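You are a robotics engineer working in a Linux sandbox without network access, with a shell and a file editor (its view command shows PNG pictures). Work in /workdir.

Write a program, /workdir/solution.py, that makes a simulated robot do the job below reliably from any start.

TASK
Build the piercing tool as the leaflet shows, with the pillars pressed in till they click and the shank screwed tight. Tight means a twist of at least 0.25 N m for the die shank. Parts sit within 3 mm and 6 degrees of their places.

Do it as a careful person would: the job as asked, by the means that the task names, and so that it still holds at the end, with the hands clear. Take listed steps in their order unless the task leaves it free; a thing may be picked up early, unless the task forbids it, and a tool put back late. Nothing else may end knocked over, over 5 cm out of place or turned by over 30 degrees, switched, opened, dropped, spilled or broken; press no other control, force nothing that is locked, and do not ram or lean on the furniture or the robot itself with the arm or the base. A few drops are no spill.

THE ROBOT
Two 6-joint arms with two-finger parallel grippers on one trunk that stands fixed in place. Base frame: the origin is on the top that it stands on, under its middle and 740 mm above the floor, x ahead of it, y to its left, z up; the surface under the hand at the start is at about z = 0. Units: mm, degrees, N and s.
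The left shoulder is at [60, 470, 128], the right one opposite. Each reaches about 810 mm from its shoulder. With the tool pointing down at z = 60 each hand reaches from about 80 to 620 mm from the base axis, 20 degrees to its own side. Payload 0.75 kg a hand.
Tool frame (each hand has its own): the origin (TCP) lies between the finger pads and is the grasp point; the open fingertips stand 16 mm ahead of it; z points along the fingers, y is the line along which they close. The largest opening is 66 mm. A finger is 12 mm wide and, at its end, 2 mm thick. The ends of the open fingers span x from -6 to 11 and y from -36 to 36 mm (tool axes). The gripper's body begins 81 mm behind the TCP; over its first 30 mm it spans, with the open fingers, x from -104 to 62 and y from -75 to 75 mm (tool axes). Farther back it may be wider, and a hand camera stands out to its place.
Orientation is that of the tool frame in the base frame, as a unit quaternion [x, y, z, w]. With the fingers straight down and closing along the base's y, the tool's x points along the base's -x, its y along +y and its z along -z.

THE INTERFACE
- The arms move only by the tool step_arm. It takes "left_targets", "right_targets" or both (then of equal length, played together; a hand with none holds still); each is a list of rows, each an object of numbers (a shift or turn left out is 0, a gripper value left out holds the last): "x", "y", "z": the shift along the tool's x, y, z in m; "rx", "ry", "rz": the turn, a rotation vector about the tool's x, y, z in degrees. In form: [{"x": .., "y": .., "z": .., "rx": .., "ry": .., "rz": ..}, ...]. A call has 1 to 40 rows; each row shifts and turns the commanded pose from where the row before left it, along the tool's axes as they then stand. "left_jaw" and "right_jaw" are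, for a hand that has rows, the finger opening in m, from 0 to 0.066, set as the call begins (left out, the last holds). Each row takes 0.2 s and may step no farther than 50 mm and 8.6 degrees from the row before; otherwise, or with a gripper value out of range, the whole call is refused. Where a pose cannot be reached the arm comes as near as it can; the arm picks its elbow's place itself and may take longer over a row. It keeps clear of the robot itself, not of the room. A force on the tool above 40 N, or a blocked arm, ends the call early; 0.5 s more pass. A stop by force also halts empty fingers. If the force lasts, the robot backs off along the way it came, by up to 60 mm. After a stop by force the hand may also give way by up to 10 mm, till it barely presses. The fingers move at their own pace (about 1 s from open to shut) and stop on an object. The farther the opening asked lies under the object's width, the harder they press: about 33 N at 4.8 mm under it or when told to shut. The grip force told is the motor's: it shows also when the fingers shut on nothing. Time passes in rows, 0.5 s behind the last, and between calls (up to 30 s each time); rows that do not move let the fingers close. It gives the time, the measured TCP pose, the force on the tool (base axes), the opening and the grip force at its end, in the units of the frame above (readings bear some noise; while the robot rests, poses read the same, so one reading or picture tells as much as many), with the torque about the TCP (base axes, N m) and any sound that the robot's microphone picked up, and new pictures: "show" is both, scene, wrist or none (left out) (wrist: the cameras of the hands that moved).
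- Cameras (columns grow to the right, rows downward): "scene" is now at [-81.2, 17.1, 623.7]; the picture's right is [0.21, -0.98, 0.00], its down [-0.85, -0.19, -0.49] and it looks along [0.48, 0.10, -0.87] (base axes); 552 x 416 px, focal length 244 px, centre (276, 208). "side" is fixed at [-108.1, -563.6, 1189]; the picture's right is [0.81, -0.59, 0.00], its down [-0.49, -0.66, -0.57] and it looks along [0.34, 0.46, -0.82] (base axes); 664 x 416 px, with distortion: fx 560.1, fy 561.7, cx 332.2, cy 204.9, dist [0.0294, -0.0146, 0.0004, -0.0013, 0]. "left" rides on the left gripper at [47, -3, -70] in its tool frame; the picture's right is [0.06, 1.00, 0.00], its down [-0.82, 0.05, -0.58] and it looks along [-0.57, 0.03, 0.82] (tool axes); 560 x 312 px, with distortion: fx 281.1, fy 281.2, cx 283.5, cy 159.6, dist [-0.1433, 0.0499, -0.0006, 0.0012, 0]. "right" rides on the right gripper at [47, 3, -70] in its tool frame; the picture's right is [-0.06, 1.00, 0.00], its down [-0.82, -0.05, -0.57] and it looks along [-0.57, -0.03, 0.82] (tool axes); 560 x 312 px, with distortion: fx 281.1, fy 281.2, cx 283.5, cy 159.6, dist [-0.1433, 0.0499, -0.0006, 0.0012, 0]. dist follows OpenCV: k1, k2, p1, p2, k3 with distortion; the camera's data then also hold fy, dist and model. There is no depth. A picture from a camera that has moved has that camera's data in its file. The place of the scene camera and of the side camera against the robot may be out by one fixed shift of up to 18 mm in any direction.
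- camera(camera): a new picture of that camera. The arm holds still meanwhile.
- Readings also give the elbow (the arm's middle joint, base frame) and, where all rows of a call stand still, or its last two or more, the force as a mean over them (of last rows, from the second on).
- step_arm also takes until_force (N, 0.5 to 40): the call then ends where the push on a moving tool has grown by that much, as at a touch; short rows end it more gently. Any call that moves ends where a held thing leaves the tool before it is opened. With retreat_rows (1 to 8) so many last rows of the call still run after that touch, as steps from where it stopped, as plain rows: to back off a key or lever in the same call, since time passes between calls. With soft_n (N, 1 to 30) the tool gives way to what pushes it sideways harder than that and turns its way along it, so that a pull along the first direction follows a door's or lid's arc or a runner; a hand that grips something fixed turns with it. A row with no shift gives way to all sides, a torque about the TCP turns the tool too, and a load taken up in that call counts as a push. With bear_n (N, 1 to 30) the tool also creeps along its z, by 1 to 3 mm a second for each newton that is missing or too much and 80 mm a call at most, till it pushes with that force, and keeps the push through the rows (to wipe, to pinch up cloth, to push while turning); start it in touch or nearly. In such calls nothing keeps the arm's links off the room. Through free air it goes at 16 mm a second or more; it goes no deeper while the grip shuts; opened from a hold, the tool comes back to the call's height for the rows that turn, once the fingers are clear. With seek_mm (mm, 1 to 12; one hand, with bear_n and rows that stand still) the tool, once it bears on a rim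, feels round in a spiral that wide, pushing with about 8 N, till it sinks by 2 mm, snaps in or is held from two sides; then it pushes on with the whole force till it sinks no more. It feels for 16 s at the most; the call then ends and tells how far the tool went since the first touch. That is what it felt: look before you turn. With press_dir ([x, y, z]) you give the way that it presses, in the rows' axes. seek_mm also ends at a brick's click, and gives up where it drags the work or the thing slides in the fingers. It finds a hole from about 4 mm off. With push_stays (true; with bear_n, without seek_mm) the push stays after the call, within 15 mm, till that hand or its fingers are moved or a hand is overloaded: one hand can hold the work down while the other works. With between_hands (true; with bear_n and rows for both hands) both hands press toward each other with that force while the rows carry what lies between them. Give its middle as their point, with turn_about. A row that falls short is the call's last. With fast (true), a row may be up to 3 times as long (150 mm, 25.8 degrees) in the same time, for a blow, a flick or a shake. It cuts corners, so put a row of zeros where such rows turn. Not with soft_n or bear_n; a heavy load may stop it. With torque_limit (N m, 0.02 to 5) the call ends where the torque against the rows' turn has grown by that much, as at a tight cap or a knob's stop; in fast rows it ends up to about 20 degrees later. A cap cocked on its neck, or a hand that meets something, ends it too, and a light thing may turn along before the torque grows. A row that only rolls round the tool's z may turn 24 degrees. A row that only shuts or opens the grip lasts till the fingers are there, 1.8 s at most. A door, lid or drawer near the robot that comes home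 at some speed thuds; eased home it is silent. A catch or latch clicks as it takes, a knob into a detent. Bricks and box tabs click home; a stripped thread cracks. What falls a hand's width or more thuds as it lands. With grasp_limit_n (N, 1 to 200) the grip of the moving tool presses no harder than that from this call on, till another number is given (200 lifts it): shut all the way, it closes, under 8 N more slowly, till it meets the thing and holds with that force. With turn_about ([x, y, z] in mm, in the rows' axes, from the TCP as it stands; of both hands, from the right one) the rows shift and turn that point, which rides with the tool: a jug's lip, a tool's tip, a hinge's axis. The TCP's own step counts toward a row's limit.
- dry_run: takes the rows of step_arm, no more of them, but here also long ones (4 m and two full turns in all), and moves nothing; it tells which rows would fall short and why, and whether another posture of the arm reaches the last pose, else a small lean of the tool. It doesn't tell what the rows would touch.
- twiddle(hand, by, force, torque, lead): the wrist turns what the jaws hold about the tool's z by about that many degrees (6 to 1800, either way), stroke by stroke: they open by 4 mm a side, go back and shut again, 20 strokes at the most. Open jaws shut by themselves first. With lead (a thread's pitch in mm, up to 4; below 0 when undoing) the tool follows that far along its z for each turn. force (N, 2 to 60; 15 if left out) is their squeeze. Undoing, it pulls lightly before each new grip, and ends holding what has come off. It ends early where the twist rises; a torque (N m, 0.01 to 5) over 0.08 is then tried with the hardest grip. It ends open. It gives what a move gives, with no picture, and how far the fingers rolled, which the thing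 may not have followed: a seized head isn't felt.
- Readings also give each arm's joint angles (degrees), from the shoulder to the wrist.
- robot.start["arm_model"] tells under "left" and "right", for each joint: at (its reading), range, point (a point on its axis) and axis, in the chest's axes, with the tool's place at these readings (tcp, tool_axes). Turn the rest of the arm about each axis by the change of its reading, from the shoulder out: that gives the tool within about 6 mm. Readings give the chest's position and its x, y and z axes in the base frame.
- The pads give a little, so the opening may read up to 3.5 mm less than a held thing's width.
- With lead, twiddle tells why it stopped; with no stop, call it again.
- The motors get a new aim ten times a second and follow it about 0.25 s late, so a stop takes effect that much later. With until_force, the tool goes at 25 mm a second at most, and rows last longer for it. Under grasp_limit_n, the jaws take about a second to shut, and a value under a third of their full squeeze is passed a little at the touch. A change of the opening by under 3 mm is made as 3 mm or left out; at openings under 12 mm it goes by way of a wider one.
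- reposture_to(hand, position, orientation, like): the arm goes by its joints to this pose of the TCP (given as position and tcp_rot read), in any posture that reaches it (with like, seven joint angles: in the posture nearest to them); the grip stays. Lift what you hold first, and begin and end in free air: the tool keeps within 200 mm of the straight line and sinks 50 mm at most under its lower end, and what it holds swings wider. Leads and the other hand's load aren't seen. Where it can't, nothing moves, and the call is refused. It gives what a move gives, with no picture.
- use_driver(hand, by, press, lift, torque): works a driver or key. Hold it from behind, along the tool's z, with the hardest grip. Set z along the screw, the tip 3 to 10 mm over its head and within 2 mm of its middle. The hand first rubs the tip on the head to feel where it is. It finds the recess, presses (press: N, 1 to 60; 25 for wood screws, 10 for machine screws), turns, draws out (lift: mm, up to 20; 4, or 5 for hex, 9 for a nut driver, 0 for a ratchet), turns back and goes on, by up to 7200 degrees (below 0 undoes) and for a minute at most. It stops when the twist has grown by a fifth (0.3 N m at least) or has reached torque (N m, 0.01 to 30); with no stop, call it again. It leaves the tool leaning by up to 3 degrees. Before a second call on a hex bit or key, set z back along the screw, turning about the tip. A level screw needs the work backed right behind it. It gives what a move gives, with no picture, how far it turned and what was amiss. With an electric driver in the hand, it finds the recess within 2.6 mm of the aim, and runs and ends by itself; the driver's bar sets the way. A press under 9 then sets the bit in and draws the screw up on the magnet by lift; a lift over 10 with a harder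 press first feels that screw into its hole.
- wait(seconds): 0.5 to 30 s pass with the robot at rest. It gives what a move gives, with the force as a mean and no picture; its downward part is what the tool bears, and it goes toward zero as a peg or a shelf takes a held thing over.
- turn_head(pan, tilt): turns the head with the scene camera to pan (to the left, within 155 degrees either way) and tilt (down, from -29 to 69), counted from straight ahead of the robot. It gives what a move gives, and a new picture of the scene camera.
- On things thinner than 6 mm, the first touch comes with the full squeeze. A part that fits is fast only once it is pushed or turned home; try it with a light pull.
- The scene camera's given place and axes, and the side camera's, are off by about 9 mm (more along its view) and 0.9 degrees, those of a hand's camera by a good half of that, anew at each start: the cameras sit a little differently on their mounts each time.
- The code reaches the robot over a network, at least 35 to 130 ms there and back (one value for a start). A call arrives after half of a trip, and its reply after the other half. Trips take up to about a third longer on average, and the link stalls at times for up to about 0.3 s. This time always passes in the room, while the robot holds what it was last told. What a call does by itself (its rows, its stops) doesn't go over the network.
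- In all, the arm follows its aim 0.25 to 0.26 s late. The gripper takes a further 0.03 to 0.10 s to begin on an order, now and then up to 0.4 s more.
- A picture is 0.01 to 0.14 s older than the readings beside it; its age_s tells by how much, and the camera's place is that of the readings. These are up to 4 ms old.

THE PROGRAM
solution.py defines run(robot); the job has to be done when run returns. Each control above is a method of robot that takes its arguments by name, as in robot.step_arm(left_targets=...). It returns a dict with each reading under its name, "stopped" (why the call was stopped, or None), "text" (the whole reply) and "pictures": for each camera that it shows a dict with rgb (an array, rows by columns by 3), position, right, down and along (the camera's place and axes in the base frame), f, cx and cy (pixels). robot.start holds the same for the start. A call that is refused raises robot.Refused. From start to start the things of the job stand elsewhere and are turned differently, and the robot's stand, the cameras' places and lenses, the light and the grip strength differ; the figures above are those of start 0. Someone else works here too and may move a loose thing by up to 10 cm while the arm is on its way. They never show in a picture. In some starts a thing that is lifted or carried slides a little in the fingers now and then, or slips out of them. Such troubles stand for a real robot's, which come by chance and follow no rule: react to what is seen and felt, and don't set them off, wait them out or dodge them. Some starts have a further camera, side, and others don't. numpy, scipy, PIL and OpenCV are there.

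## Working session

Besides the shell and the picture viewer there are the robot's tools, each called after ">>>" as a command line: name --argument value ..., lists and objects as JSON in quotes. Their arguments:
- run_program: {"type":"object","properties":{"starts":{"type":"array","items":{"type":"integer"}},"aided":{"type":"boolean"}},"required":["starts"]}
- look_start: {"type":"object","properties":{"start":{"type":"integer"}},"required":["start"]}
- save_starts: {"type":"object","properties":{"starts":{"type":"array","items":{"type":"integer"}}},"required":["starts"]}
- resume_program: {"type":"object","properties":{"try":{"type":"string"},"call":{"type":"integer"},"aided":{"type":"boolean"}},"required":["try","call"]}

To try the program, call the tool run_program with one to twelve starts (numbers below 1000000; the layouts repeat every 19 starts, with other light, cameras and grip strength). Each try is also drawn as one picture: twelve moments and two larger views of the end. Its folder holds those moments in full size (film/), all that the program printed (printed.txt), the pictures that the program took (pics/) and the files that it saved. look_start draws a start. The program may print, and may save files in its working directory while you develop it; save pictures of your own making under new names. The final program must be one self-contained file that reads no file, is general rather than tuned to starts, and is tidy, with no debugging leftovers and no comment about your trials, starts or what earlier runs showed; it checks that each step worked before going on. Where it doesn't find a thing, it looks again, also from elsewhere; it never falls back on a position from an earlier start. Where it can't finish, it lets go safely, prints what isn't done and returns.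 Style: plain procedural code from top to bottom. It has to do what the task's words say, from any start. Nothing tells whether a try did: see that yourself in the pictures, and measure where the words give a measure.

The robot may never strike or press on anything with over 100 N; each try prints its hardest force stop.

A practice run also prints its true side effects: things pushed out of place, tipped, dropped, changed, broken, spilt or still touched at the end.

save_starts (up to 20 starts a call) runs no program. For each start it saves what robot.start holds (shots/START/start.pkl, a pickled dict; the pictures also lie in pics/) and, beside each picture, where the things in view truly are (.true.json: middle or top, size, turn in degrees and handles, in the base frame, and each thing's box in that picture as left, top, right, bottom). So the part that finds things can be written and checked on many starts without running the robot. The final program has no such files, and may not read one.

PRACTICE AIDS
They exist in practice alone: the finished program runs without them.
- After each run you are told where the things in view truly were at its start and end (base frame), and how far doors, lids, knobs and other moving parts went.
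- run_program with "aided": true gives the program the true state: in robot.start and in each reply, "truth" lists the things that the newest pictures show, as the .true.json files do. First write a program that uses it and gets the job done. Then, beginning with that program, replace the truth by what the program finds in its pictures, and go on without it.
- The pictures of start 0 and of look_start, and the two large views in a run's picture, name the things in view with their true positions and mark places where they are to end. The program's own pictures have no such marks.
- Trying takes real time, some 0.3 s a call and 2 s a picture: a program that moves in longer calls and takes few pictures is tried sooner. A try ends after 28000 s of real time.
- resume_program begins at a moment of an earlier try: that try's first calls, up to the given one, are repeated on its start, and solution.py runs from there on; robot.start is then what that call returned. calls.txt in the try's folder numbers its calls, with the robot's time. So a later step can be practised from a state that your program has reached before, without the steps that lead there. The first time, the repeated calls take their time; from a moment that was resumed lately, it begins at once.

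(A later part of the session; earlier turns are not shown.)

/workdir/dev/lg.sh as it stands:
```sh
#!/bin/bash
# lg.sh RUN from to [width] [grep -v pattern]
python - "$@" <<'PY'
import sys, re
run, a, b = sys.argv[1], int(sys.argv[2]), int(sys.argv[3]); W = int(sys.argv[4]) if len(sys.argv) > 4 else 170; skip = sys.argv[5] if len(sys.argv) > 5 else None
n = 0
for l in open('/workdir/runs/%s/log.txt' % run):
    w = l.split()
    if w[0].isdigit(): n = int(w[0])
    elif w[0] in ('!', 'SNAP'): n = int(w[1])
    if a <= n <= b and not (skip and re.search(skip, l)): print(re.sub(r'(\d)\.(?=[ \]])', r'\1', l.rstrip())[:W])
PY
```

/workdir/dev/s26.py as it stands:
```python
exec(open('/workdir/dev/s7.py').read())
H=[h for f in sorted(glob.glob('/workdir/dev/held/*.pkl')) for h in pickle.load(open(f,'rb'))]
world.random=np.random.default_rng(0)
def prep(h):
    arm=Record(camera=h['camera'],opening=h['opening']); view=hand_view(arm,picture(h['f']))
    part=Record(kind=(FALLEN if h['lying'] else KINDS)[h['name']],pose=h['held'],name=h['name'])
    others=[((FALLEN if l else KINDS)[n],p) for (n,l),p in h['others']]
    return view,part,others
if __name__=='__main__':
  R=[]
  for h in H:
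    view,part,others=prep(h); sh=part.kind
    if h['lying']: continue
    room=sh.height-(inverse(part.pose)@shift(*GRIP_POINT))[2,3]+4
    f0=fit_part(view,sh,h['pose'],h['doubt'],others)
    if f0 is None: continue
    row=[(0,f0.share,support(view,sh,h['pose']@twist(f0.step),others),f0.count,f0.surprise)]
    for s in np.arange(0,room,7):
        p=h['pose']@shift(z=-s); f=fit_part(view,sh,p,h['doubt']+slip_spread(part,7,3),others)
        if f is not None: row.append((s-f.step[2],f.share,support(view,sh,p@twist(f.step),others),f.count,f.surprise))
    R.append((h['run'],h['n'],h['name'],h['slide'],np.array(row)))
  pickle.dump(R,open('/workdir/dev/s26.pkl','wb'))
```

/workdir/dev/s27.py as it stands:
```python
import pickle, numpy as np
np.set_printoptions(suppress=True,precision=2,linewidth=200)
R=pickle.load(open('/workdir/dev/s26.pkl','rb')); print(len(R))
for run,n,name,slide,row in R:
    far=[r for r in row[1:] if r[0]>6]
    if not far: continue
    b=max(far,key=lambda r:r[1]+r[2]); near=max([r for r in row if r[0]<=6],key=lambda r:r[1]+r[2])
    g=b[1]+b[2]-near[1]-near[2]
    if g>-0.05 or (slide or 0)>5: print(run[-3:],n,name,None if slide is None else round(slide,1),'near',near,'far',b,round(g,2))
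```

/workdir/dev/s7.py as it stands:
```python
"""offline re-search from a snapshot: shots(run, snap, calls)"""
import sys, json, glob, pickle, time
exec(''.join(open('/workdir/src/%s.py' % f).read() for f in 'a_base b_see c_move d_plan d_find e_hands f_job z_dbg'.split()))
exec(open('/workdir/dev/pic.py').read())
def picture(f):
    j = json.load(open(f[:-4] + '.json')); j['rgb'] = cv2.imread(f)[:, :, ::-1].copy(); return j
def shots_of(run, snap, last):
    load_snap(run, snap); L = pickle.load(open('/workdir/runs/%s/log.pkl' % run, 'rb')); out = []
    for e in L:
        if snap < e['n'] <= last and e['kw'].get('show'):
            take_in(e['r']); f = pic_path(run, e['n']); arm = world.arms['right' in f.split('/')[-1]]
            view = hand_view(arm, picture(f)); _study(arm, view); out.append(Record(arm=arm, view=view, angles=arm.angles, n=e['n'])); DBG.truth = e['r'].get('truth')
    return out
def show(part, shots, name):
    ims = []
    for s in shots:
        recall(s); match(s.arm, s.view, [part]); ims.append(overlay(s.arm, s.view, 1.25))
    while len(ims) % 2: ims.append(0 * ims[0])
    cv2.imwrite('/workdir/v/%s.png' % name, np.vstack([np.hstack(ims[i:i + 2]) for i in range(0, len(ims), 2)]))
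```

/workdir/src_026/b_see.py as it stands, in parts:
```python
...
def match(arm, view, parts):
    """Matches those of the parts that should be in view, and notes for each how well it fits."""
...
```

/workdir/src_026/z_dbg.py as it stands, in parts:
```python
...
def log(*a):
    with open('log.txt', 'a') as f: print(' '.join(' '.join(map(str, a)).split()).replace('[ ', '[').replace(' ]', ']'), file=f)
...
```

```bash
cd /workdir && sed -i "s#held/\*.pkl#held/026*.pkl#" dev/s26.py && time python dev/s26.py; python dev/s27.py
```

```text
781
119 363 pillar 23.7 near [-2.6   0.45  0.42 77.    2.12] far [22.37  0.63  0.63 54.    0.85] 0.38
119 365 pillar 23.7 near [ 0.    0.23  0.34 75.    0.31] far [21.75  0.63  0.7  73.    3.06] 0.76
119 367 pillar 23.5 near [ 0.    0.15  0.25 75.    0.14] far [21.98  0.53  0.64 73.    2.94] 0.77
119 375 pillar 16.0 near [ 0.    0.32  0.4  75.    1.11] far [14.86  0.58  0.61 76.    2.2 ] 0.47
119 376 pillar 16.0 near [ 0.    0.33  0.41 75.    1.49] far [14.84  0.58  0.59 75.    2.15] 0.43
119 378 pillar 15.9 near [ 0.    0.25  0.34 78.    0.68] far [13.08  0.65  0.69 71.    2.76] 0.75
119 387 pillar -4.9 near [-4.38  0.34  0.45 60.    1.43] far [34.35  0.36  0.44 43.    0.74] 0.01
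120 348 pillar None near [ 0.64  0.45  0.43 69.    1.74] far [25.7   0.67  0.68 50.    1.82] 0.46
120 350 pillar 28.0 near [ 0.    0.35  0.43 60.    0.79] far [26.68  0.64  0.68 75.    3.11] 0.54
120 487 pillar 30.7 near [ 4.51  0.38  0.49 68.    1.85] far [29.34  0.58  0.64 69.    3.14] 0.35
122 397 spring 1.5 near [-0.16  0.72  0.56 62.    0.1 ] far [24.78  0.68  0.56 77.    1.98] -0.03
122 447 spring 0.5 near [ 0.    0.67  0.66 41.    0.46] far [ 6.56  0.7   0.61 20.    0.99] -0.01
125 498 bush 0.1 near [-1.35  0.86  0.57 64.    0.89] far [ 7.68  0.79  0.59 41.    2.43] -0.05
126 362 spring 1.0 near [ 0.    0.81  0.68 60.    0.27] far [16.9   0.76  0.68 74.    1.59] -0.05
128 363 pillar None near [ 0.    0.44  0.52 55.    0.91] far [41.35  0.44  0.55 68.    2.3 ] 0.04
129 343 spring -0.3 near [-0.07  0.68  0.67 57.    0.3 ] far [13.79  0.65  0.66 74.    2.21] -0.03
130 288 pillar None near [ 0.    0.49  0.56 57.    0.69] far [41.42  0.45  0.56 68.    2.1 ] -0.04
real	3m12.443s
user	5m33.499s
sys	0m6.962s
```

```bash
cd /workdir && cp -r src src_bak4 && python - <<'E'
import glob,re,numpy as np
for r in sorted(glob.glob('runs/02[56]*')):
    out=[]
    for l in open(r+'/log.txt'):
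        m=re.match(r'(\d+) [lr] n\d+ .*miss \[([^\]]*)\]',l)
        if m and 'push' not in l:
            v=np.array(m[2].split(),float)
            if np.linalg.norm(v)>8 and int(m[1])>38: out.append('%s:%.0f'%(m[1],np.linalg.norm(v)))
    print(r[-3:],' '.join(out[:14]))
E
```

```text
107 
108 453:476
109 
110 
111 
112 609:224
113 490:265 498:153 500:137 543:246
114 1231:9
115 901:10 906:42 960:55 964:85
116 
117 
118 
119 364:12 366:17 368:20 369:20 370:18 377:8 379:11 390:33 391:23 393:18 395:11
120 349:15 351:17 358:14 486:20 488:25 494:13 536:112 615:103
121 776:8
122 220:276
123 117:10 119:15 120:18 121:19 122:21 123:24 126:24 127:20 129:15 131:20 133:24 136:21 138:17 140:15
124 
125 
126 
127 
128 
129 
130 
```

```bash
cd /workdir && python - <<'E'
import glob,re,numpy as np
for r in sorted(glob.glob('runs/02[56]*')):
    out=[]
    for l in open(r+'/log.txt'):
        m=re.match(r'(\d+) [lr] n\d+ .*miss \[([^\]]*)\]',l)
        if m and 'push' not in l:
            v=np.array(m[2].split(),float)
            if np.linalg.norm(v)>6.5 and int(m[1])<=38: out.append('%s:%.0f'%(m[1],np.linalg.norm(v)))
    print(r[-3:],' '.join(out[:14]), end=' | ')
E
dev/lg.sh 025_start115 895 912 150 LOOK
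```

```text
107  | 108  | 109  | 110  | 111  | 112  | 113  | 114  | 115  | 116  | 117  | 118  | 119  | 120  | 121  | 122  | 123  | 124  | 125  | 126  | 127  | 128  | 129  | 130  | 895 r n9 [352 -303 219] miss [0.2 -3.1 -1.1] F [-3 0 -1] w 66.1
897 r n14 [170 -470 221] miss [0.1 -0.4 1.5] F [2 0 1] w 66.1
899 r n12 [371 -472 221] miss [0.8 -2.5 0.6] F [-3 0 -2] w 66.1
CAND shank 16 120 [('L', [618.0, -555.0], 0.5), ('L', [564.0, -552.0], 0.49), ('L', [555.0, -561.0], 0.47), ('L', [588.0, 69.0], 0.46), ('L', [552.0, 
901 r n17 [561 -589 64] miss [0.1 -6.2 7.2] F [-3 -0 8] w 65.8
903 r n17 [509 -535 112] miss [-2 3.5 -5] F [3 -0 -0] w 66.1
! 905 step_arm {'stopped': 'stopped in row 39 (right hand): the force on the tool passed its limit at 47 N (the readings are from after the stop); the
906 r n38 [577 -627 93] miss [-3.5 -20.9 36.4] F [-3 -0 0] w 61.9
CAND shank 3 75 [('L', [564.0, -552.0], 0.53), ('L', [618.0, -555.0], 0.52), ('L', [633.0, -528.0], 0.45), ('U', [615.0, -555.0], 0.41), ('L', [627.0,
FIND shank 3 None
907 r n18 [516 -574 65] miss [1.7 2.6 -4.1] F [1 -0 1] w 65.8
909 r n29 [487 -473 117] miss [1.2 3.1 0.4] F [0 -0 1] w 65.8
911 r n18 [457 -534 116] miss [0.2 0.1 -1.1] F [0 0 1] w 65.8
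CAND shank 4 109 [('L', [618.0, -555.0], 0.51), ('L', [648.0, -555.0], 0.5), ('L', [579.0, -561.0], 0.49), ('L', [603.0, -528.0], 0.48), ('L', [651.0,
FIND shank 4 None
```

```bash
cd /workdir && wc -l src/*.py && cat src/a_base.py
```

```text
   394 src/a_base.py
   327 src/b_see.py
   201 src/c_move.py
   278 src/d_find.py
   217 src/d_plan.py
   428 src/e_hands.py
   286 src/f_job.py
    17 src/t1.py
    20 src/t2.py
    15 src/t3.py
     2 src/t4.py
    34 src/t5.py
    23 src/t6.py
   107 src/z_dbg.py
  2349 total
"""Builds the piercing tool with two soft, loosely calibrated arms.

Every hand picture is matched against edge models of the parts. One Kalman
filter turns these matches into the parts' poses and the arms' own errors.
Lengths are in mm and angles in degrees; poses are 4 x 4 matrices.
"""
import cv2
import numpy as np
from scipy import ndimage
from scipy.spatial.transform import Rotation

X, Y, Z = 0, 1, 2
BOTH = (1, -1)


class Record:
    """A plain bundle of named values."""

    def __init__(self, **values):
        self.__dict__.update(values)


class Trouble(Exception):
    """A step did not work out."""


world = Record()


# ---------------------------------------------------------------- poses

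def shift(x=0.0, y=0.0, z=0.0):
    pose = np.zeros(np.broadcast(x, y, z).shape + (4, 4)) + np.eye(4)
    pose[..., X, 3], pose[..., Y, 3], pose[..., Z, 3] = x, y, z
    return pose


def about(axis, degrees):
    angle = np.radians(degrees)
    i, j = (axis + 1) % 3, (axis + 2) % 3
    pose = np.zeros(np.shape(angle) + (4, 4)) + np.eye(4)
    pose[..., i, i] = pose[..., j, j] = np.cos(angle)
    pose[..., j, i], pose[..., i, j] = np.sin(angle), -np.sin(angle)
    return pose


def twist(step):
    """The pose for a shift followed by a rotation vector."""
    pose = shift(*step[:3])
    pose[:3, :3] = cv2.Rodrigues(np.radians(np.array(step[3:], float)))[0]
    return pose


def between(a, b):
    """The twist, in the axes of pose a, that leads to pose b."""
    pose = inverse(a) @ b
    return np.r_[pose[:3, 3], Rotation.from_matrix(pose[:3, :3]).as_rotvec(degrees=True)]


def inverse(pose):
    return np.linalg.inv(pose)


def carry(pose, points):
    return np.asarray(points) @ np.swapaxes(pose[..., :3, :3], -1, -2) + pose[..., None, :3, 3]


def adjoint(pose):
    """Restates a small twist of a frame in the axes in which `pose` gives it."""
    turn, place = pose[:3, :3], pose[:3, 3]
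    lever = np.radians(np.cross(place, turn.T).T)
    return np.block([[turn, lever], [np.zeros((3, 3)), turn]])


def upright(pose):
    return shift(*pose[:3, 3]) @ about(Z, heading(pose))


def length(vectors):
    return np.linalg.norm(vectors, axis=-1)


def heading(pose):
    return np.degrees(np.arctan2(pose[..., Y, X], pose[..., X, X]))


def lean(pose):
    return np.degrees(np.arccos(np.clip(pose[..., Z, Z], -1, 1)))


# ---------------------------------------------------------------- the parts

def slab(half_x, half_y, low, high, corner=0.0):
    return Record(round=False, half=np.array([half_x, half_y]),
                  low=low, high=high, corner=corner)


def rod(radius, low, high, top_bevel=0.0, foot_bevel=0.0):
    return Record(round=True, radius=radius, low=low, high=high,
                  top_bevel=top_bevel, foot_bevel=foot_bevel)


def pair(x, y, radius, z):
    return [(side * x, side * y, radius, z) for side in BOTH]


def kind(solids, holes, hue, width=0.0, tips=0.0, mass=0.0, swing=0, end=(0, 0)):
    """The fingers grip `width` and end `tips` above the foot.

    Where the part binds, it is freed by a twist by `swing` or by a push at either `end`.
    From above it shows as a patch of size `patch` (a radius or two half sides) round `middle`.
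    """
    shape = Record(solids=solids, holes=holes, hue=np.array(hue, np.float32), width=width, tips=tips,
                   mass=mass, swing=swing, end=np.array(end), frame=np.eye(4), lying=False,
                   round=solids[0].round, height=max(solid.high for solid in solids),
                   radius=max(s.radius if s.round else length(s.half) for s in solids))
    shape.patch = np.array([0.8 * shape.radius]) if shape.round else solids[0].half
    shape.middle = np.array([0, 0, 0.6 * shape.height if shape.round else solids[0].high])
    return shape


def on_its_side(shape, neck, width, slant=0.0, rights=0.0, marks=()):
    """A round part as it lies: its head toward x, and its `neck`, where it is gripped, over the origin.

    Stood up again, it `rights` itself from a lean of so many degrees. `marks` tell its ends apart.
    """
    frame = about(Y, 90 + slant) @ shift(z=-neck)
    rims = carry(frame, [(side * solid.radius, 0, z) for solid in shape.solids for side in BOTH
                         for z in (solid.low + solid.foot_bevel, solid.high - solid.top_bevel)])
    axis = -rims[:, Z].min()
    return Record(**{**vars(shape), **dict(
        frame=shift(z=axis) @ frame, lying=True, round=False, width=width, tips=max(1.5, axis - 6),
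        height=axis + rims[:, Z].max(), radius=length(rims).max(), rights=rights, holes=[*shape.holes, *marks],
        patch=np.array([shape.height, width]) / 2, middle=np.array([shape.height / 2 - neck, 0, axis]))})


def bore(radius, height):
    return [(0, 0, radius, height), (0, 0, radius, 0)]


# Hues are log(red / green) and log(blue / green), counted from the table's.
STEEL, DULL, WOOD, BLUE = (-0.11, 0.21), (-0.09, 0.17), (0.11, -0.09), (-0.33, 0.54)
GREEN, BRONZE, GOLD = (-0.4, -0.16), (0.2, -0.44), (0.11, -0.47)

KINDS = {
    'shoe': kind([slab(92, 42, 0, 24, 8)], pair(64, 0, 9.3, 24) + pair(32, 12, 5.3, 24), STEEL),
    'rack': kind([slab(68, 42, 0, 22, 4)],
                 [(x, side * 23, radius, 22) for side in BOTH
                  for x, radius in ((0, 6.0), (48, 10.0), (-48, 4.7))], WOOD),
    'dowel': kind([rod(5, 0, 50, 1.2, 1.2)], [], DULL, 10, 29, 0.03, 45),
    'block': kind([slab(42, 25, 0, 16, 3)], pair(15, 0, 8.4, 16) + pair(32, 12, 5.5, 16),
                  STEEL, 50, 3, 0.45, end=(30, -8)),
    'button': kind([rod(8, 0, 22, 1.3, 1.3)], bore(4.3, 22), DULL, 16, 15.5, 0.03, 45),
    'bridge': kind([slab(42, 25, 8, 16.5, 3)],
                   pair(15, 0, 4.6, 16.5) + pair(32, 12, 5.4, 16.5), BLUE, 50, 3, 0.25, end=(30, -8)),
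    'pillar': kind([rod(9, 0, 100, 2.9, 1.5)], [], DULL, 18, 42, 0.2, 15),
    'spring': kind([rod(15.2, 0, 40)], bore(9.5, 40), GREEN, 30, 16, 0.04, 15),
    'bush': kind([rod(16, 0, 4.2), rod(12.3, 4.2, 23, 1.2)], bore(9.4, 23), BRONZE, 25, 7, 0.05, 15),
    'plate': kind([slab(83, 25, 0, 12, 5), rod(5, 12, 34, 1)],
                  pair(64, 0, 13.1, 12) + pair(15, 0, 4.45, 12), STEEL, 50, 2, 0.5, end=(38, 0)),
    'punch': kind([rod(3.9, 0, 30), rod(6.4, 30, 38)], [], GOLD, 13, 31, 0.02, 15),
    'shank': kind([rod(22.5, 0, 8), rod(13, 8, 42, 2)], [], STEEL, 45, 1.5, 0.2),
}
FALLEN = {
    'dowel': on_its_side(KINDS['dowel'], 32, 10),
    'button': on_its_side(KINDS['button'], 14, 16, rights=8),
    'pillar': on_its_side(KINDS['pillar'], 54, 18, marks=2 * [(0, 0, 9, 19.5)]),
    'spring': on_its_side(KINDS['spring'], 24, 30, rights=10),
    'bush': on_its_side(KINDS['bush'], 15, 25, slant=11.5, rights=22),
    'punch': on_its_side(KINDS['punch'], 34, 13, slant=-4.8),
    'shank': on_its_side(KINDS['shank'], 27, 26, slant=17.5, rights=30),
}
PARTS = (['shoe', 'rack', 'plate', 'block', 'bridge', 'shank']
         + 2 * ['spring'] + 2 * ['bush'] + 2 * ['button'] + 2 * ['punch'] + 2 * ['pillar'] + 2 * ['dowel'])


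# ---------------------------------------------------------------- the arms

UPPER_ARM, FOREARM, HAND = 305.85, 300.0, 199.7
GRIP_POINT = np.array([3.5, 0, 11])
LOWEST = np.array([-170, -85, 15, -100, 15, -168])
HIGHEST = np.array([170, 78, 150, 100, 120, 168])
STIFFNESS = np.array([43, 265, 227, 10.4, 37, 10.4])   # N m per radian

# An arm's errors: joint zeros, mounting, tool, a part that varies from place
# to place, sag under its own weight, and the lengths of its two long links.
ZERO, BASE, TOOL, LOCAL, FLEX, LINK = (slice(*ends) for ends in (
    (0, 6), (6, 12), (12, 18), (18, 24), (24, 27), (27, 29)))
ARM_DOUBT = np.array([1.2, 1.2, 1.2, 3, 1.5, 1.5] + [4] * 3 + [0.5] * 3 + [0.8] * 3 + [0.3] * 3
                     + [0.6] * 3 + [0.15, 0.15, 0.4] + [0.6, 2, 2] + [2, 2])


def forward(angles, links=(0, 0)):
    """The hand's pose from the shoulder. Elbow angles count from straight."""
    waist, shoulder, elbow, roll, pitch, spin = np.moveaxis(angles, -1, 0)
    return (about(Z, waist) @ about(Y, shoulder) @ shift(z=UPPER_ARM + links[0])
            @ about(Y, elbow) @ shift(z=FOREARM + links[1])
            @ about(Z, roll) @ about(Y, pitch) @ about(Z, spin) @ shift(z=HAND))


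def backward(pose, links=(0, 0)):
    """Joint angles for a pose from the shoulder; too far off, the elbow is straight."""
    upper, fore = UPPER_ARM + links[0], FOREARM + links[1]
    x, y, z = np.moveaxis(pose[..., :3, 3] - HAND * pose[..., :3, Z], -1, 0)
    elbow = np.arccos(np.clip((x * x + y * y + z * z - upper ** 2 - fore ** 2)
                              / (2 * upper * fore), -1, 1))
    shoulder = (np.arctan2(np.hypot(x, y), z)
                - np.arctan2(fore * np.sin(elbow), upper + fore * np.cos(elbow)))
    waist = np.arctan2(y, x)
    wrist = about(Y, -np.degrees(shoulder + elbow)) @ about(Z, -np.degrees(waist)) @ pose
    return np.degrees(np.stack([waist, shoulder, elbow,
                                np.arctan2(wrist[..., Y, Z], wrist[..., X, Z]),
                                np.arccos(np.clip(wrist[..., Z, Z], -1, 1)),
                                np.arctan2(wrist[..., Z, Y], -wrist[..., Z, X])], -1))


def weights(angles, load=0.0):
    """The weight of the arm and its load as a moment on each joint, in kg m."""
    _, shoulder, elbow, roll, pitch, _ = np.radians(np.moveaxis(angles, -1, 0))
    fore = shoulder + elbow
    hand = (0.072 + 0.21 * load) * (np.sin(fore) * np.cos(pitch)
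                                    + np.cos(fore) * np.sin(pitch) * np.cos(roll))
    on_elbow = (0.375 + 0.3 * load) * np.sin(fore) + hand
    on_shoulder = (0.667 + 0.306 * load) * np.sin(shoulder) + on_elbow
    none = 0 * hand
    return np.stack([none, on_shoulder, on_elbow, none, hand, none], -1)


def sag(errors, angles, load):
    flex = np.zeros(6)
    flex[[1, 2, 4]] = errors[FLEX]
    return errors[ZERO] + flex * weights(angles, load)


def hand_pose(arm, angles=None, errors=None):
    """Where the hand truly is at these readings of the motors."""
    angles = arm.angles if angles is None else angles
    errors = arm.errors if errors is None else errors
    true = angles
    for _ in range(3):
        true = angles + sag(errors, true, arm.load)
    return (arm.shoulder @ twist(errors[BASE]) @ forward(true, errors[LINK])
            @ twist(errors[TOOL] + errors[LOCAL]))


def angles_for(arm, poses):
    """The readings of the motors at which the hand truly has these poses."""
    errors = arm.errors
    true = backward(inverse(arm.shoulder @ twist(errors[BASE])) @ poses
                    @ inverse(twist(errors[TOOL] + errors[LOCAL])), errors[LINK])
    return true - sag(errors, true, arm.load)


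def within_reach(angles, spare=0.0):
    return ((angles > LOWEST + spare) & (angles < HIGHEST - spare)).all(-1)


# ---------------------------------------------------------------- the filter

def set_up(robot):
    world.robot = robot
    world.random = np.random.default_rng(0)
    world.arms, world.parts, world.sounds, world.room, world.mishaps = [], [], [], None, 0
    world.failures = (Trouble, robot.Refused)
    size = len(ARM_DOUBT)
    for number, name in enumerate(('left', 'right')):
        world.arms.append(Record(
            name=name, side=BOTH[number], shoulder=shift(60, 470 * BOTH[number], 128),
            slot=np.arange(size) + number * size, errors=np.zeros(size), last_look=None,
            table_hue=None, held=None, width=0.0, load=0.0, play=np.zeros((6, 2)),
            play_doubt=np.tile(np.diag([0.06, 0.01]), (6, 1, 1))))
    for number, name in enumerate(PARTS):
        world.parts.append(Record(
            name=name, kind=KINDS[name], slot=np.arange(6) + 2 * size + 6 * number,
            pose=None, on=None, place=None, fit=None, misses=0, last_seen=None))
    world.shoe, world.rack = world.parts[:2]
    world.doubt = np.diag(np.r_[ARM_DOUBT, ARM_DOUBT, np.ones(6 * len(PARTS))] ** 2)
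    for name, x in (('dowel', 0), ('pillar', 48)):
        for part, side in zip(named(name), BOTH):
            put(part, world.rack, shift(x, side * 23, 6), [0.6, 0.6, 0.2, 1, 1, 0.1])
    take_in(robot.start)
    for arm in world.arms:
        reading = arm.shoulder @ forward(arm.angles)
        arm.camera = inverse(reading) @ camera_pose(robot.start['pictures'][arm.name])


def take_in(reply):
    world.reply = reply
    world.sounds += reply.get('heard', '').replace(',', ' ').split()
    for arm in world.arms:
        pose = shift(*reply[arm.name + '_position'])
        pose[:3, :3] = Rotation.from_quat(reply[arm.name + '_tcp_rot']).as_matrix()
        arm.angles = backward(inverse(arm.shoulder) @ pose)
        arm.opening = reply[arm.name + '_grip_width']
        arm.force = np.array(reply.get(arm.name + '_mean force', reply[arm.name + '_wrist_force']))
        arm.torque = np.array(reply[arm.name + '_moment'])


def pose_of(thing):
    """The pose of a part or a hand in the base frame; None stands for the table."""
    if thing is None:
        return np.eye(4)
    return hand_pose(thing) if thing in world.arms else pose_of(thing.on) @ thing.pose


def slope_of(thing):
    """How the filter's state moves a part or a hand, as a twist in its own axes."""
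    slope = np.zeros((6, len(world.doubt)))
    if thing in world.arms:
        pose = hand_pose(thing)
        for index, step in zip(thing.slot, 0.01 * np.eye(len(thing.slot))):
            slope[:, index] = between(pose, hand_pose(thing, errors=thing.errors + step)) / 0.01
    elif thing is not None:
        slope = adjoint(inverse(thing.pose)) @ slope_of(thing.on)
        slope[:, thing.slot] += np.eye(6)
    return slope


def is_known(thing):
    return thing not in world.parts or thing.pose is not None and is_known(thing.on)


def placed_parts():
    return [part for part in world.parts if is_known(part)]


def named(name):
    return [part for part in world.parts if part.name == name]


def on_tool(thing):
    return thing is world.shoe or thing in world.parts and on_tool(thing.on)


def put(part, on, pose, doubt):
    """Forgets what was known of a part and gives it a new pose on its carrier."""
    part.on, part.pose, part.misses = on, pose, 0
    world.doubt[part.slot] = world.doubt[:, part.slot] = 0
    loosen(part, doubt)


def loosen(part, doubt):
    world.doubt[part.slot, part.slot] += np.square(doubt)


def lay(part, pose, doubt):
    """Notes that a part rests on the table."""
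    turn = 0.1 if part.kind.round else 3 * doubt if part.kind.lying else doubt
    put(part, None, shift(*pose[:2, 3]) @ about(Z, heading(pose)), [doubt, doubt, 0.05, 0.03, 0.03, turn])


def slip_spread(part, pivot, slide):
    """The covariance of a held part that turns between the pads and slides down along them."""
    turns = (adjoint(inverse(part.pose) @ shift(*GRIP_POINT))
             * [slide / 4, 0.05, slide / 4, pivot / 6, pivot, pivot / 6])
    return turns @ turns.T + np.diag([0, 0, slide ** 2, 0, 0, 0])


def may_have_slipped(part, pivot, slide):
    world.doubt[np.ix_(part.slot, part.slot)] += slip_spread(part, pivot, slide)


def hand_over(part, carrier):
    """From now on the part moves with another carrier; it stays where it is."""
    pose = inverse(pose_of(carrier)) @ pose_of(part)
    change = np.eye(len(world.doubt))
    change[part.slot] = slope_of(part) - adjoint(inverse(pose)) @ slope_of(carrier)
    world.doubt = change @ world.doubt @ change.T
    part.on, part.pose = carrier, pose


def learn(slope, before, found, after):
    """Takes in that a twist with covariance `before` was `found` with covariance `after`."""
    gain = np.linalg.solve(before, slope @ world.doubt).T
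    step = gain @ found
    world.doubt -= gain @ (before - after) @ gain.T
    world.doubt = (world.doubt + world.doubt.T) / 2
    for arm in world.arms:
        arm.errors = arm.errors + step[arm.slot]
    for part in placed_parts():
        part.pose = part.pose @ twist(step[part.slot])


def forget_local_error(arm):
    """An arm's local error fades with the way that it has gone."""
    if arm.last_look is not None:
        way = length((arm.angles - arm.last_look) / [25, 25, 40, 50, 50, 90])
        keep, slot = np.exp(-way), arm.slot[LOCAL]
        arm.errors[LOCAL] *= keep
        world.doubt[slot] *= keep
        world.doubt[:, slot] *= keep
        world.doubt[slot, slot] += (1 - keep ** 2) * ARM_DOUBT[LOCAL] ** 2
    arm.last_look = arm.angles
```

```bash
cd /workdir && cat src/b_see.py
```

```text
# ---------------------------------------------------------------- edges in pictures

def camera_pose(picture):
    pose = shift(*picture['position'])
    axes = np.array([picture['right'], picture['down'], picture['along']]).T
    pose[:3, :3] = Rotation.from_matrix(axes).as_matrix()
    return pose


def make_view(picture):
    image = cv2.GaussianBlur(picture['rgb'].astype(np.float32), (0, 0), 0.6) + 12
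    return Record(image=image, free=np.ones(image.shape[:2], np.uint8), ridges=None,
                  focus=np.array([picture['f'], picture.get('fy', picture['f'])]),
                  centre=np.array([picture['cx'], picture['cy']]),
                  lens=np.array(picture.get('dist', np.zeros(5))))


def project(view, points):
    """Pixels of points that are given in the camera's axes."""
    depth = np.maximum(points[..., Z], 5)
    x, y = points[..., X] / depth, points[..., Y] / depth
    k1, k2, p1, p2, _ = view.lens
    r = np.minimum(x * x + y * y, 3)
    bend = 1 + r * (k1 + k2 * r)
    return np.stack([x * bend + 2 * p1 * x * y + p2 * (r + 2 * x * x),
                     y * bend + 2 * p2 * x * y + p1 * (r + 2 * y * y)], -1) * view.focus + view.centre


def sample(image, pixels):
    pixels = pixels.astype(np.float32)
    return cv2.remap(image, pixels[..., 0], pixels[..., 1], cv2.INTER_LINEAR,
                     borderMode=cv2.BORDER_REPLICATE)


def in_sight(view, pixels):
    size = np.array(view.free.shape[::-1])
    at = np.clip(pixels, 0, size - 1).round().astype(int)
    return ((pixels > 3) & (pixels < size - 4)).all(-1) & (view.free[at[..., 1], at[..., 0]] > 0)


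def ring(x, y, radius, z, count=24):
    """Points of an edge, each with its direction."""
    angle = (np.arange(count) + 0.5) * 2 * np.pi / count
    cos, sin, none = np.cos(angle), np.sin(angle), np.zeros(count)
    return np.c_[x + radius * cos, y + radius * sin, z + none, -sin, cos, none]


def line(a, b):
    a, way = np.array(a, float), np.subtract(b, a)
    count = int(np.clip(2 * np.sqrt(length(way)), 4, 22))
    steps = (np.arange(count)[:, None] + 0.5) / count
    return np.c_[a + steps * way, np.tile(way / length(way), (count, 1))]


def edges_of(shape, eye):
    """The edges of a part, and its outline as seen from `eye`."""
    eye = carry(inverse(shape.frame), [eye])[0]
    edges = [ring(*hole) for hole in shape.holes]
    for solid in shape.solids:
        if solid.round:
            top, foot = solid.high - solid.top_bevel, solid.low + solid.foot_bevel
            edges += [ring(0, 0, solid.radius, top), ring(0, 0, solid.radius, foot)]
            if solid.top_bevel:
                edges.append(ring(0, 0, solid.radius - solid.top_bevel, solid.high))
            spread = np.arccos(min(1, solid.radius / length(eye[:2])))
            for side in BOTH:
                angle = np.arctan2(eye[Y], eye[X]) + side * spread
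                x, y = solid.radius * np.cos(angle), solid.radius * np.sin(angle)
                edges.append(line((x, y, foot), (x, y, top)))
        else:
            (x, y), corner = solid.half, solid.corner
            for z in (solid.low, solid.high):
                for side in BOTH:
                    edges += [line((corner - x, side * y, z), (x - corner, side * y, z)),
                              line((side * x, corner - y, z), (side * x, y - corner, z))]
    edges = np.vstack(edges)
    return np.c_[carry(shape.frame, edges[:, :3]), edges[:, 3:] @ shape.frame[:3, :3].T]


def hidden_by(shape, points, eye, grow):
    """Whether the part lies between the eye and each point (both in its axes)."""
    rays = (eye - points) @ shape.frame[:3, :3]
    points = (points - shape.frame[:3, 3]) @ shape.frame[:3, :3]
    rays[abs(rays) < 1e-9] = 1e-9
    hidden = np.zeros(len(points), bool)
    for solid in shape.solids:
        if solid.round:
            bounds = [(Z, solid.low + 0.8 * solid.foot_bevel, solid.high - 0.8 * solid.top_bevel)]
        else:
            bounds = [(Z, solid.low, solid.high)] + [(a, -solid.half[a], solid.half[a]) for a in (X, Y)]
        enter, leave = 0.0, 1.0
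        for axis, low, high in bounds:
            ends = (np.array([[low - grow], [high + grow]]) - points[:, axis]) / rays[:, axis]
            enter, leave = np.maximum(enter, ends.min(0)), np.minimum(leave, ends.max(0))
        hit = enter < leave
        if solid.round:
            at, way = points[:, :2], rays[:, :2]
            nearest = np.clip(-(at * way).sum(1) / (way * way).sum(1), enter, leave)
            hit &= length(at + nearest[:, None] * way) < solid.radius + grow
        hidden |= hit
    return hidden


def visible_edges(view, shape, pose, others):
    """Edge points that the camera sees. Poses are in the camera's axes."""
    eye = inverse(pose)[:3, 3]
    edges = edges_of(shape, eye)
    edges = edges[~hidden_by(shape, edges[:, :3], eye, -0.25)]
    points = carry(pose, edges[:, :3])
    seen = (points[:, Z] > 20) & in_sight(view, project(view, points))
    for other, other_pose in others:
        if seen.any():
            into = inverse(other_pose)
            seen[seen] = ~hidden_by(other, carry(into, points[seen]), into[:3, 3], -0.1)
    return edges[seen]


def in_picture(view, edges, pose):
    """Pixels and normals of edge points, and how a twist of the pose moves them."""
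    points = edges[:, :3]
    nudges = ([points, points + 0.01 * edges[:, 3:]] + [points + 0.01 * axis for axis in np.eye(3)]
              + [points + np.radians(0.01) * np.cross(axis, points) for axis in np.eye(3)])
    pixels = project(view, carry(pose, np.array(nudges)))
    moves = (pixels[1:] - pixels[0]) / 0.01
    normals = moves[0][:, ::-1] * [1, -1] / (length(moves[0])[:, None] + 1e-9)
    return pixels[0], normals, moves[1:]


def contrast(change):
    """The strength of a change in colour; a change of hue counts more than one of light."""
    grey = change.mean(-1)
    return np.sqrt(grey ** 2 + 6 * np.square(change - grey[..., None]).mean(-1))


def nearest_edges(view, pixels, normals, blur):
    """How far along each normal the picture has an edge, and how clear it is."""
    reach = np.ceil(2.5 * blur) + 1
    steps = np.arange(-reach, reach + 0.1, 0.5)
    colours = sample(view.image, pixels[:, None] + steps[:, None] * normals[:, None])
    middle = len(steps) // 2
    light = colours[:, middle - 4:middle + 5].mean(1)[:, None]
    ridge = contrast((colours[:, 2:] - colours[:, :-2]) / light)
    before, here, after, steps = ridge[:, :-2], ridge[:, 1:-1], ridge[:, 2:], steps[2:-2]
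    score = ((here >= after) & (here > before)) * np.minimum(here, 0.12)
    score = score * np.exp(-0.5 * (steps / (1.3 * blur)) ** 2)
    best = np.arange(len(pixels)), score.argmax(1)
    bend = np.minimum(before[best] - 2 * here[best] + after[best], -1e-9)
    offsets = steps[best[1]] + 0.25 * np.clip((before[best] - after[best]) / bend, -1, 1)
    return offsets, (score[best] > 0) * np.clip((here[best] - 0.012) / 0.06, 0, 1)


def ridges_of(view):
    """Maps of edge strength, one for each of eight directions."""
    if view.ridges is None:
        light = np.log(view.image)
        across, down = (cv2.Sobel(light, cv2.CV_32F, *order) / 8 for order in ((1, 0), (0, 1)))
        maps = [contrast(across * np.float32(np.cos(a)) + down * np.float32(np.sin(a)))
                for a in np.arange(8) * np.pi / 8]
        view.ridges = np.array([cv2.GaussianBlur(np.minimum(m, 0.07) / 0.07 * view.free, (0, 0), 1.0)
                                for m in maps])
    return view.ridges


def rough_fit(view, edges, pose, doubt):
    """The best of a narrowing cloud of twists drawn from the covariance `doubt`."""
    pixels, normals, moves = in_picture(view, edges, pose)
    ridges = ridges_of(view)
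    way = np.round(np.arctan2(normals[:, 1], normals[:, 0]) * 8 / np.pi).astype(int) % 8
    root = np.linalg.cholesky(doubt)
    cloud = np.zeros((1, 6))
    for spread, count in ((1.3, 2400), (0.35, 40), (0.12, 30), (0.04, 20)):
        cloud = np.repeat(cloud, count, 0)
        cloud += spread * world.random.standard_normal(cloud.shape)
        at = pixels + np.tensordot(cloud @ root.T, moves, 1)
        at = np.clip(at, 0, np.array(view.free.shape[::-1]) - 1).round().astype(int)
        score = ridges[way, at[..., 1], at[..., 0]].mean(1) - 0.003 * np.square(cloud).sum(1)
        cloud = cloud[np.argsort(-score)[:20]]
    return root @ cloud[0]


def fine_fit(view, edges, pose, doubt, step, blurs):
    """Pulls the edges onto the picture's: the twist, its covariance and the share that fit."""
    prior = np.linalg.inv(doubt)
    for blur in blurs:
        pixels, normals, moves = in_picture(view, edges, pose @ twist(step))
        offsets, clear = nearest_edges(view, pixels, normals, blur)
        slope = (moves * normals).sum(-1).T
        change = np.zeros(6)
        for _ in range(4):
            miss = offsets - slope @ change
            weight = clear / (1 + (miss / (0.6 * blur)) ** 2) ** 2 / (0.9 * blur) ** 2
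            known = slope.T @ (weight[:, None] * slope) + prior
            change = np.linalg.solve(known, slope.T @ (weight * offsets) - prior @ step)
        step = step + change
    return step, np.linalg.inv(known), float(np.mean(clear * (abs(miss) < 0.9)))


def fit_part(view, shape, pose, doubt, others):
    """Finds a part near its expected pose in the camera's axes; None if too little shows."""
    edges = visible_edges(view, shape, pose, others)
    if len(edges) < 16:
        return None
    moves = in_picture(view, edges, pose)[2]
    spread = np.sqrt(np.einsum('inp,ij,jnp->', moves, doubt, moves) / len(edges) / 2)
    step, blurs = np.zeros(6), (2, 1.5, 1, 1)
    if spread > 1.5:
        step = rough_fit(view, edges, pose, doubt)
        step = fine_fit(view, edges, pose, doubt, step, (3, 2, 1.5) if spread > 6 else (1.5,))[0]
        edges, blurs = visible_edges(view, shape, pose @ twist(step), others), (1.5, 1, 1)
        if len(edges) < 16:
            return None
    step, after, share = fine_fit(view, edges, pose, doubt, step, blurs)
    return Record(step=step, after=after, share=share, count=len(edges), spread=spread,
                  surprise=np.sqrt(step @ np.linalg.solve(doubt, step)))


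# ---------------------------------------------------------------- the hand cameras

# Corners of a finger, from its inner face: tip, far edge and outer edge.
TIP_NEAR, TIP_FAR, TIP_OUTER = (8.4, 0, 14.8), (-1.4, 0, 14.8), (8.4, 2.3, 14.8)
FAR_EDGE, OUTER_EDGE = (-14.25, 3.55, -21.2), (14.8, 15.2, -16.2)
MISSES = 3
FIT_NOISE = np.diag(np.square([0.12, 0.12, 0.2, 0.12, 0.12, 0.06]))


def on_finger(points, side, opening):
    return (np.array(points, float) + [0, opening / 2, 0]) * [1, side, 1]


def find_fingers(arm, picture):
    """Finds the camera's true place on the hand from the fingers' dark outline."""
    view = make_view(picture)
    outline = ((TIP_NEAR, TIP_FAR), (TIP_FAR, FAR_EDGE), (OUTER_EDGE, TIP_OUTER))
    edges = np.vstack([line(*on_finger(ends, side, arm.opening)[::-side])
                       for side in BOTH for ends in outline])
    pose = inverse(arm.camera)
    normals = in_picture(view, edges, pose)[1]
    trials = np.mgrid[-12:12.1, -12:12.1, -24:24.1:1.5].reshape(3, -1).T
    pixels = project(view, carry(pose, edges[:, :3]) + trials[:, None])
    light = cv2.GaussianBlur(np.log(view.image.mean(2)), (0, 0), 2)
    rise = sample(light, pixels + 1.5 * normals) - sample(light, pixels - 1.5 * normals)
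    pose = shift(*trials[np.clip(rise, -0.1, 0.5).mean(1).argmax()]) @ pose
    doubt = np.diag(np.square([5, 5, 5, 0.3, 0.3, 0.3]))
    return inverse(pose @ twist(fine_fit(view, edges, pose, doubt, np.zeros(6), (3, 2, 1.5, 1, 1))[0]))


def hand_view(arm, picture):
    """A hand camera's view, with the fingers masked out."""
    view = make_view(picture)
    outline = [(-23, 6, -45), FAR_EDGE, TIP_FAR, TIP_NEAR, TIP_OUTER, OUTER_EDGE,
               (14.8, 45, -16.2), (14.8, 110, -16.2), (-70, 160, -45), (-70, 6, -65)]
    for side in BOTH:
        pixels = project(view, carry(inverse(arm.camera), on_finger(outline, side, arm.opening)))
        cv2.fillPoly(view.free, [pixels.round().astype(np.int32)], 0)
    view.free = cv2.erode(view.free, np.ones((5, 5), np.uint8))
    return view


def support(view, shape, pose, others):
    """The share of a part's edges that show at all, and are not better put down to the others."""
    taken = np.zeros_like(view.free)
    for other, other_pose in others:
        edges = visible_edges(view, other, other_pose, [])
        ends = project(view, carry(other_pose, edges[:, None, :3] + [[-1.5], [1.5]] * edges[:, None, 3:]))
        cv2.polylines(taken, list(ends.round().astype(np.int32)), False, 1, 3)
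    pixels, normals, _ = in_picture(view, visible_edges(view, shape, pose, others), pose)
    offsets, clear = nearest_edges(view, pixels, normals, 1)
    columns, rows = pixels.round().astype(int).T
    return np.minimum(np.minimum(4 * clear, 1) * np.exp(-0.8 * offsets ** 2), 1 - 0.6 * taken[rows, columns]).mean()


def slipped_fit(view, part, pose, doubt, others):
    """A fit of the held part that allows for a slip, if it is plainly better than the one without."""
    for slide in (3, 0.3):
        wide = fit_part(view, part.kind, pose, doubt + slip_spread(part, 7, slide), others)
        if wide is None or wide.step[Z] < 1:
            break
    if is_good(wide) and part.fit is not None and wide.share > part.fit.share:
        gain = np.subtract(*(support(view, part.kind, pose @ twist(fit.step), others) for fit in (wide, part.fit)))
        if gain > 0.03 and gain + wide.share - part.fit.share > 0.2:
            wide.slide = slide
            return wide
    return None


def match(arm, view, parts):
    """Matches those of the parts that should be in view, and notes for each how well it fits."""
    hand_slope = None
    for part in sorted(parts, key=lambda p: (p is arm.held, -p.kind.radius)):
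        into = inverse(hand_pose(arm) @ arm.camera)
        pose, part.fit = into @ pose_of(part), None
        if len(visible_edges(view, part.kind, pose, [])) < 16:
            continue
        hand_slope = slope_of(arm) if hand_slope is None else hand_slope
        others = [(other.kind, into @ pose_of(other)) for other in placed_parts() if other is not part]
        slope = slope_of(part) - adjoint(inverse(arm.camera @ pose)) @ hand_slope
        doubt = slope @ world.doubt @ slope.T + FIT_NOISE
        part.fit = fit_part(view, part.kind, pose, doubt, others)
        wide = part is arm.held and slipped_fit(view, part, pose, doubt, others)
        if wide:
            may_have_slipped(part, 7, wide.slide)
            part.fit, doubt = wide, doubt + slip_spread(part, 7, wide.slide)
        if is_good(part.fit):
            learn(slope, doubt, part.fit.step, part.fit.after)


def study(arm, view):
    forget_local_error(arm)
    match(arm, view, placed_parts())
    for part in placed_parts():
        if is_good(part.fit):
            part.misses = 0
        elif part.fit is not None and length(pose_of(part)[:3, 3] - hand_pose(arm)[:3, 3]) < 250:
            part.misses += part.fit.share < 0.3


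def is_good(fit):
    return fit is not None and fit.share > 0.42 and fit.surprise < 6


def look(arm):
    send(arm, [arm.aim], show='wrist')
    view = hand_view(arm, world.reply['pictures'][arm.name])
    study(arm, view)
    return view
```

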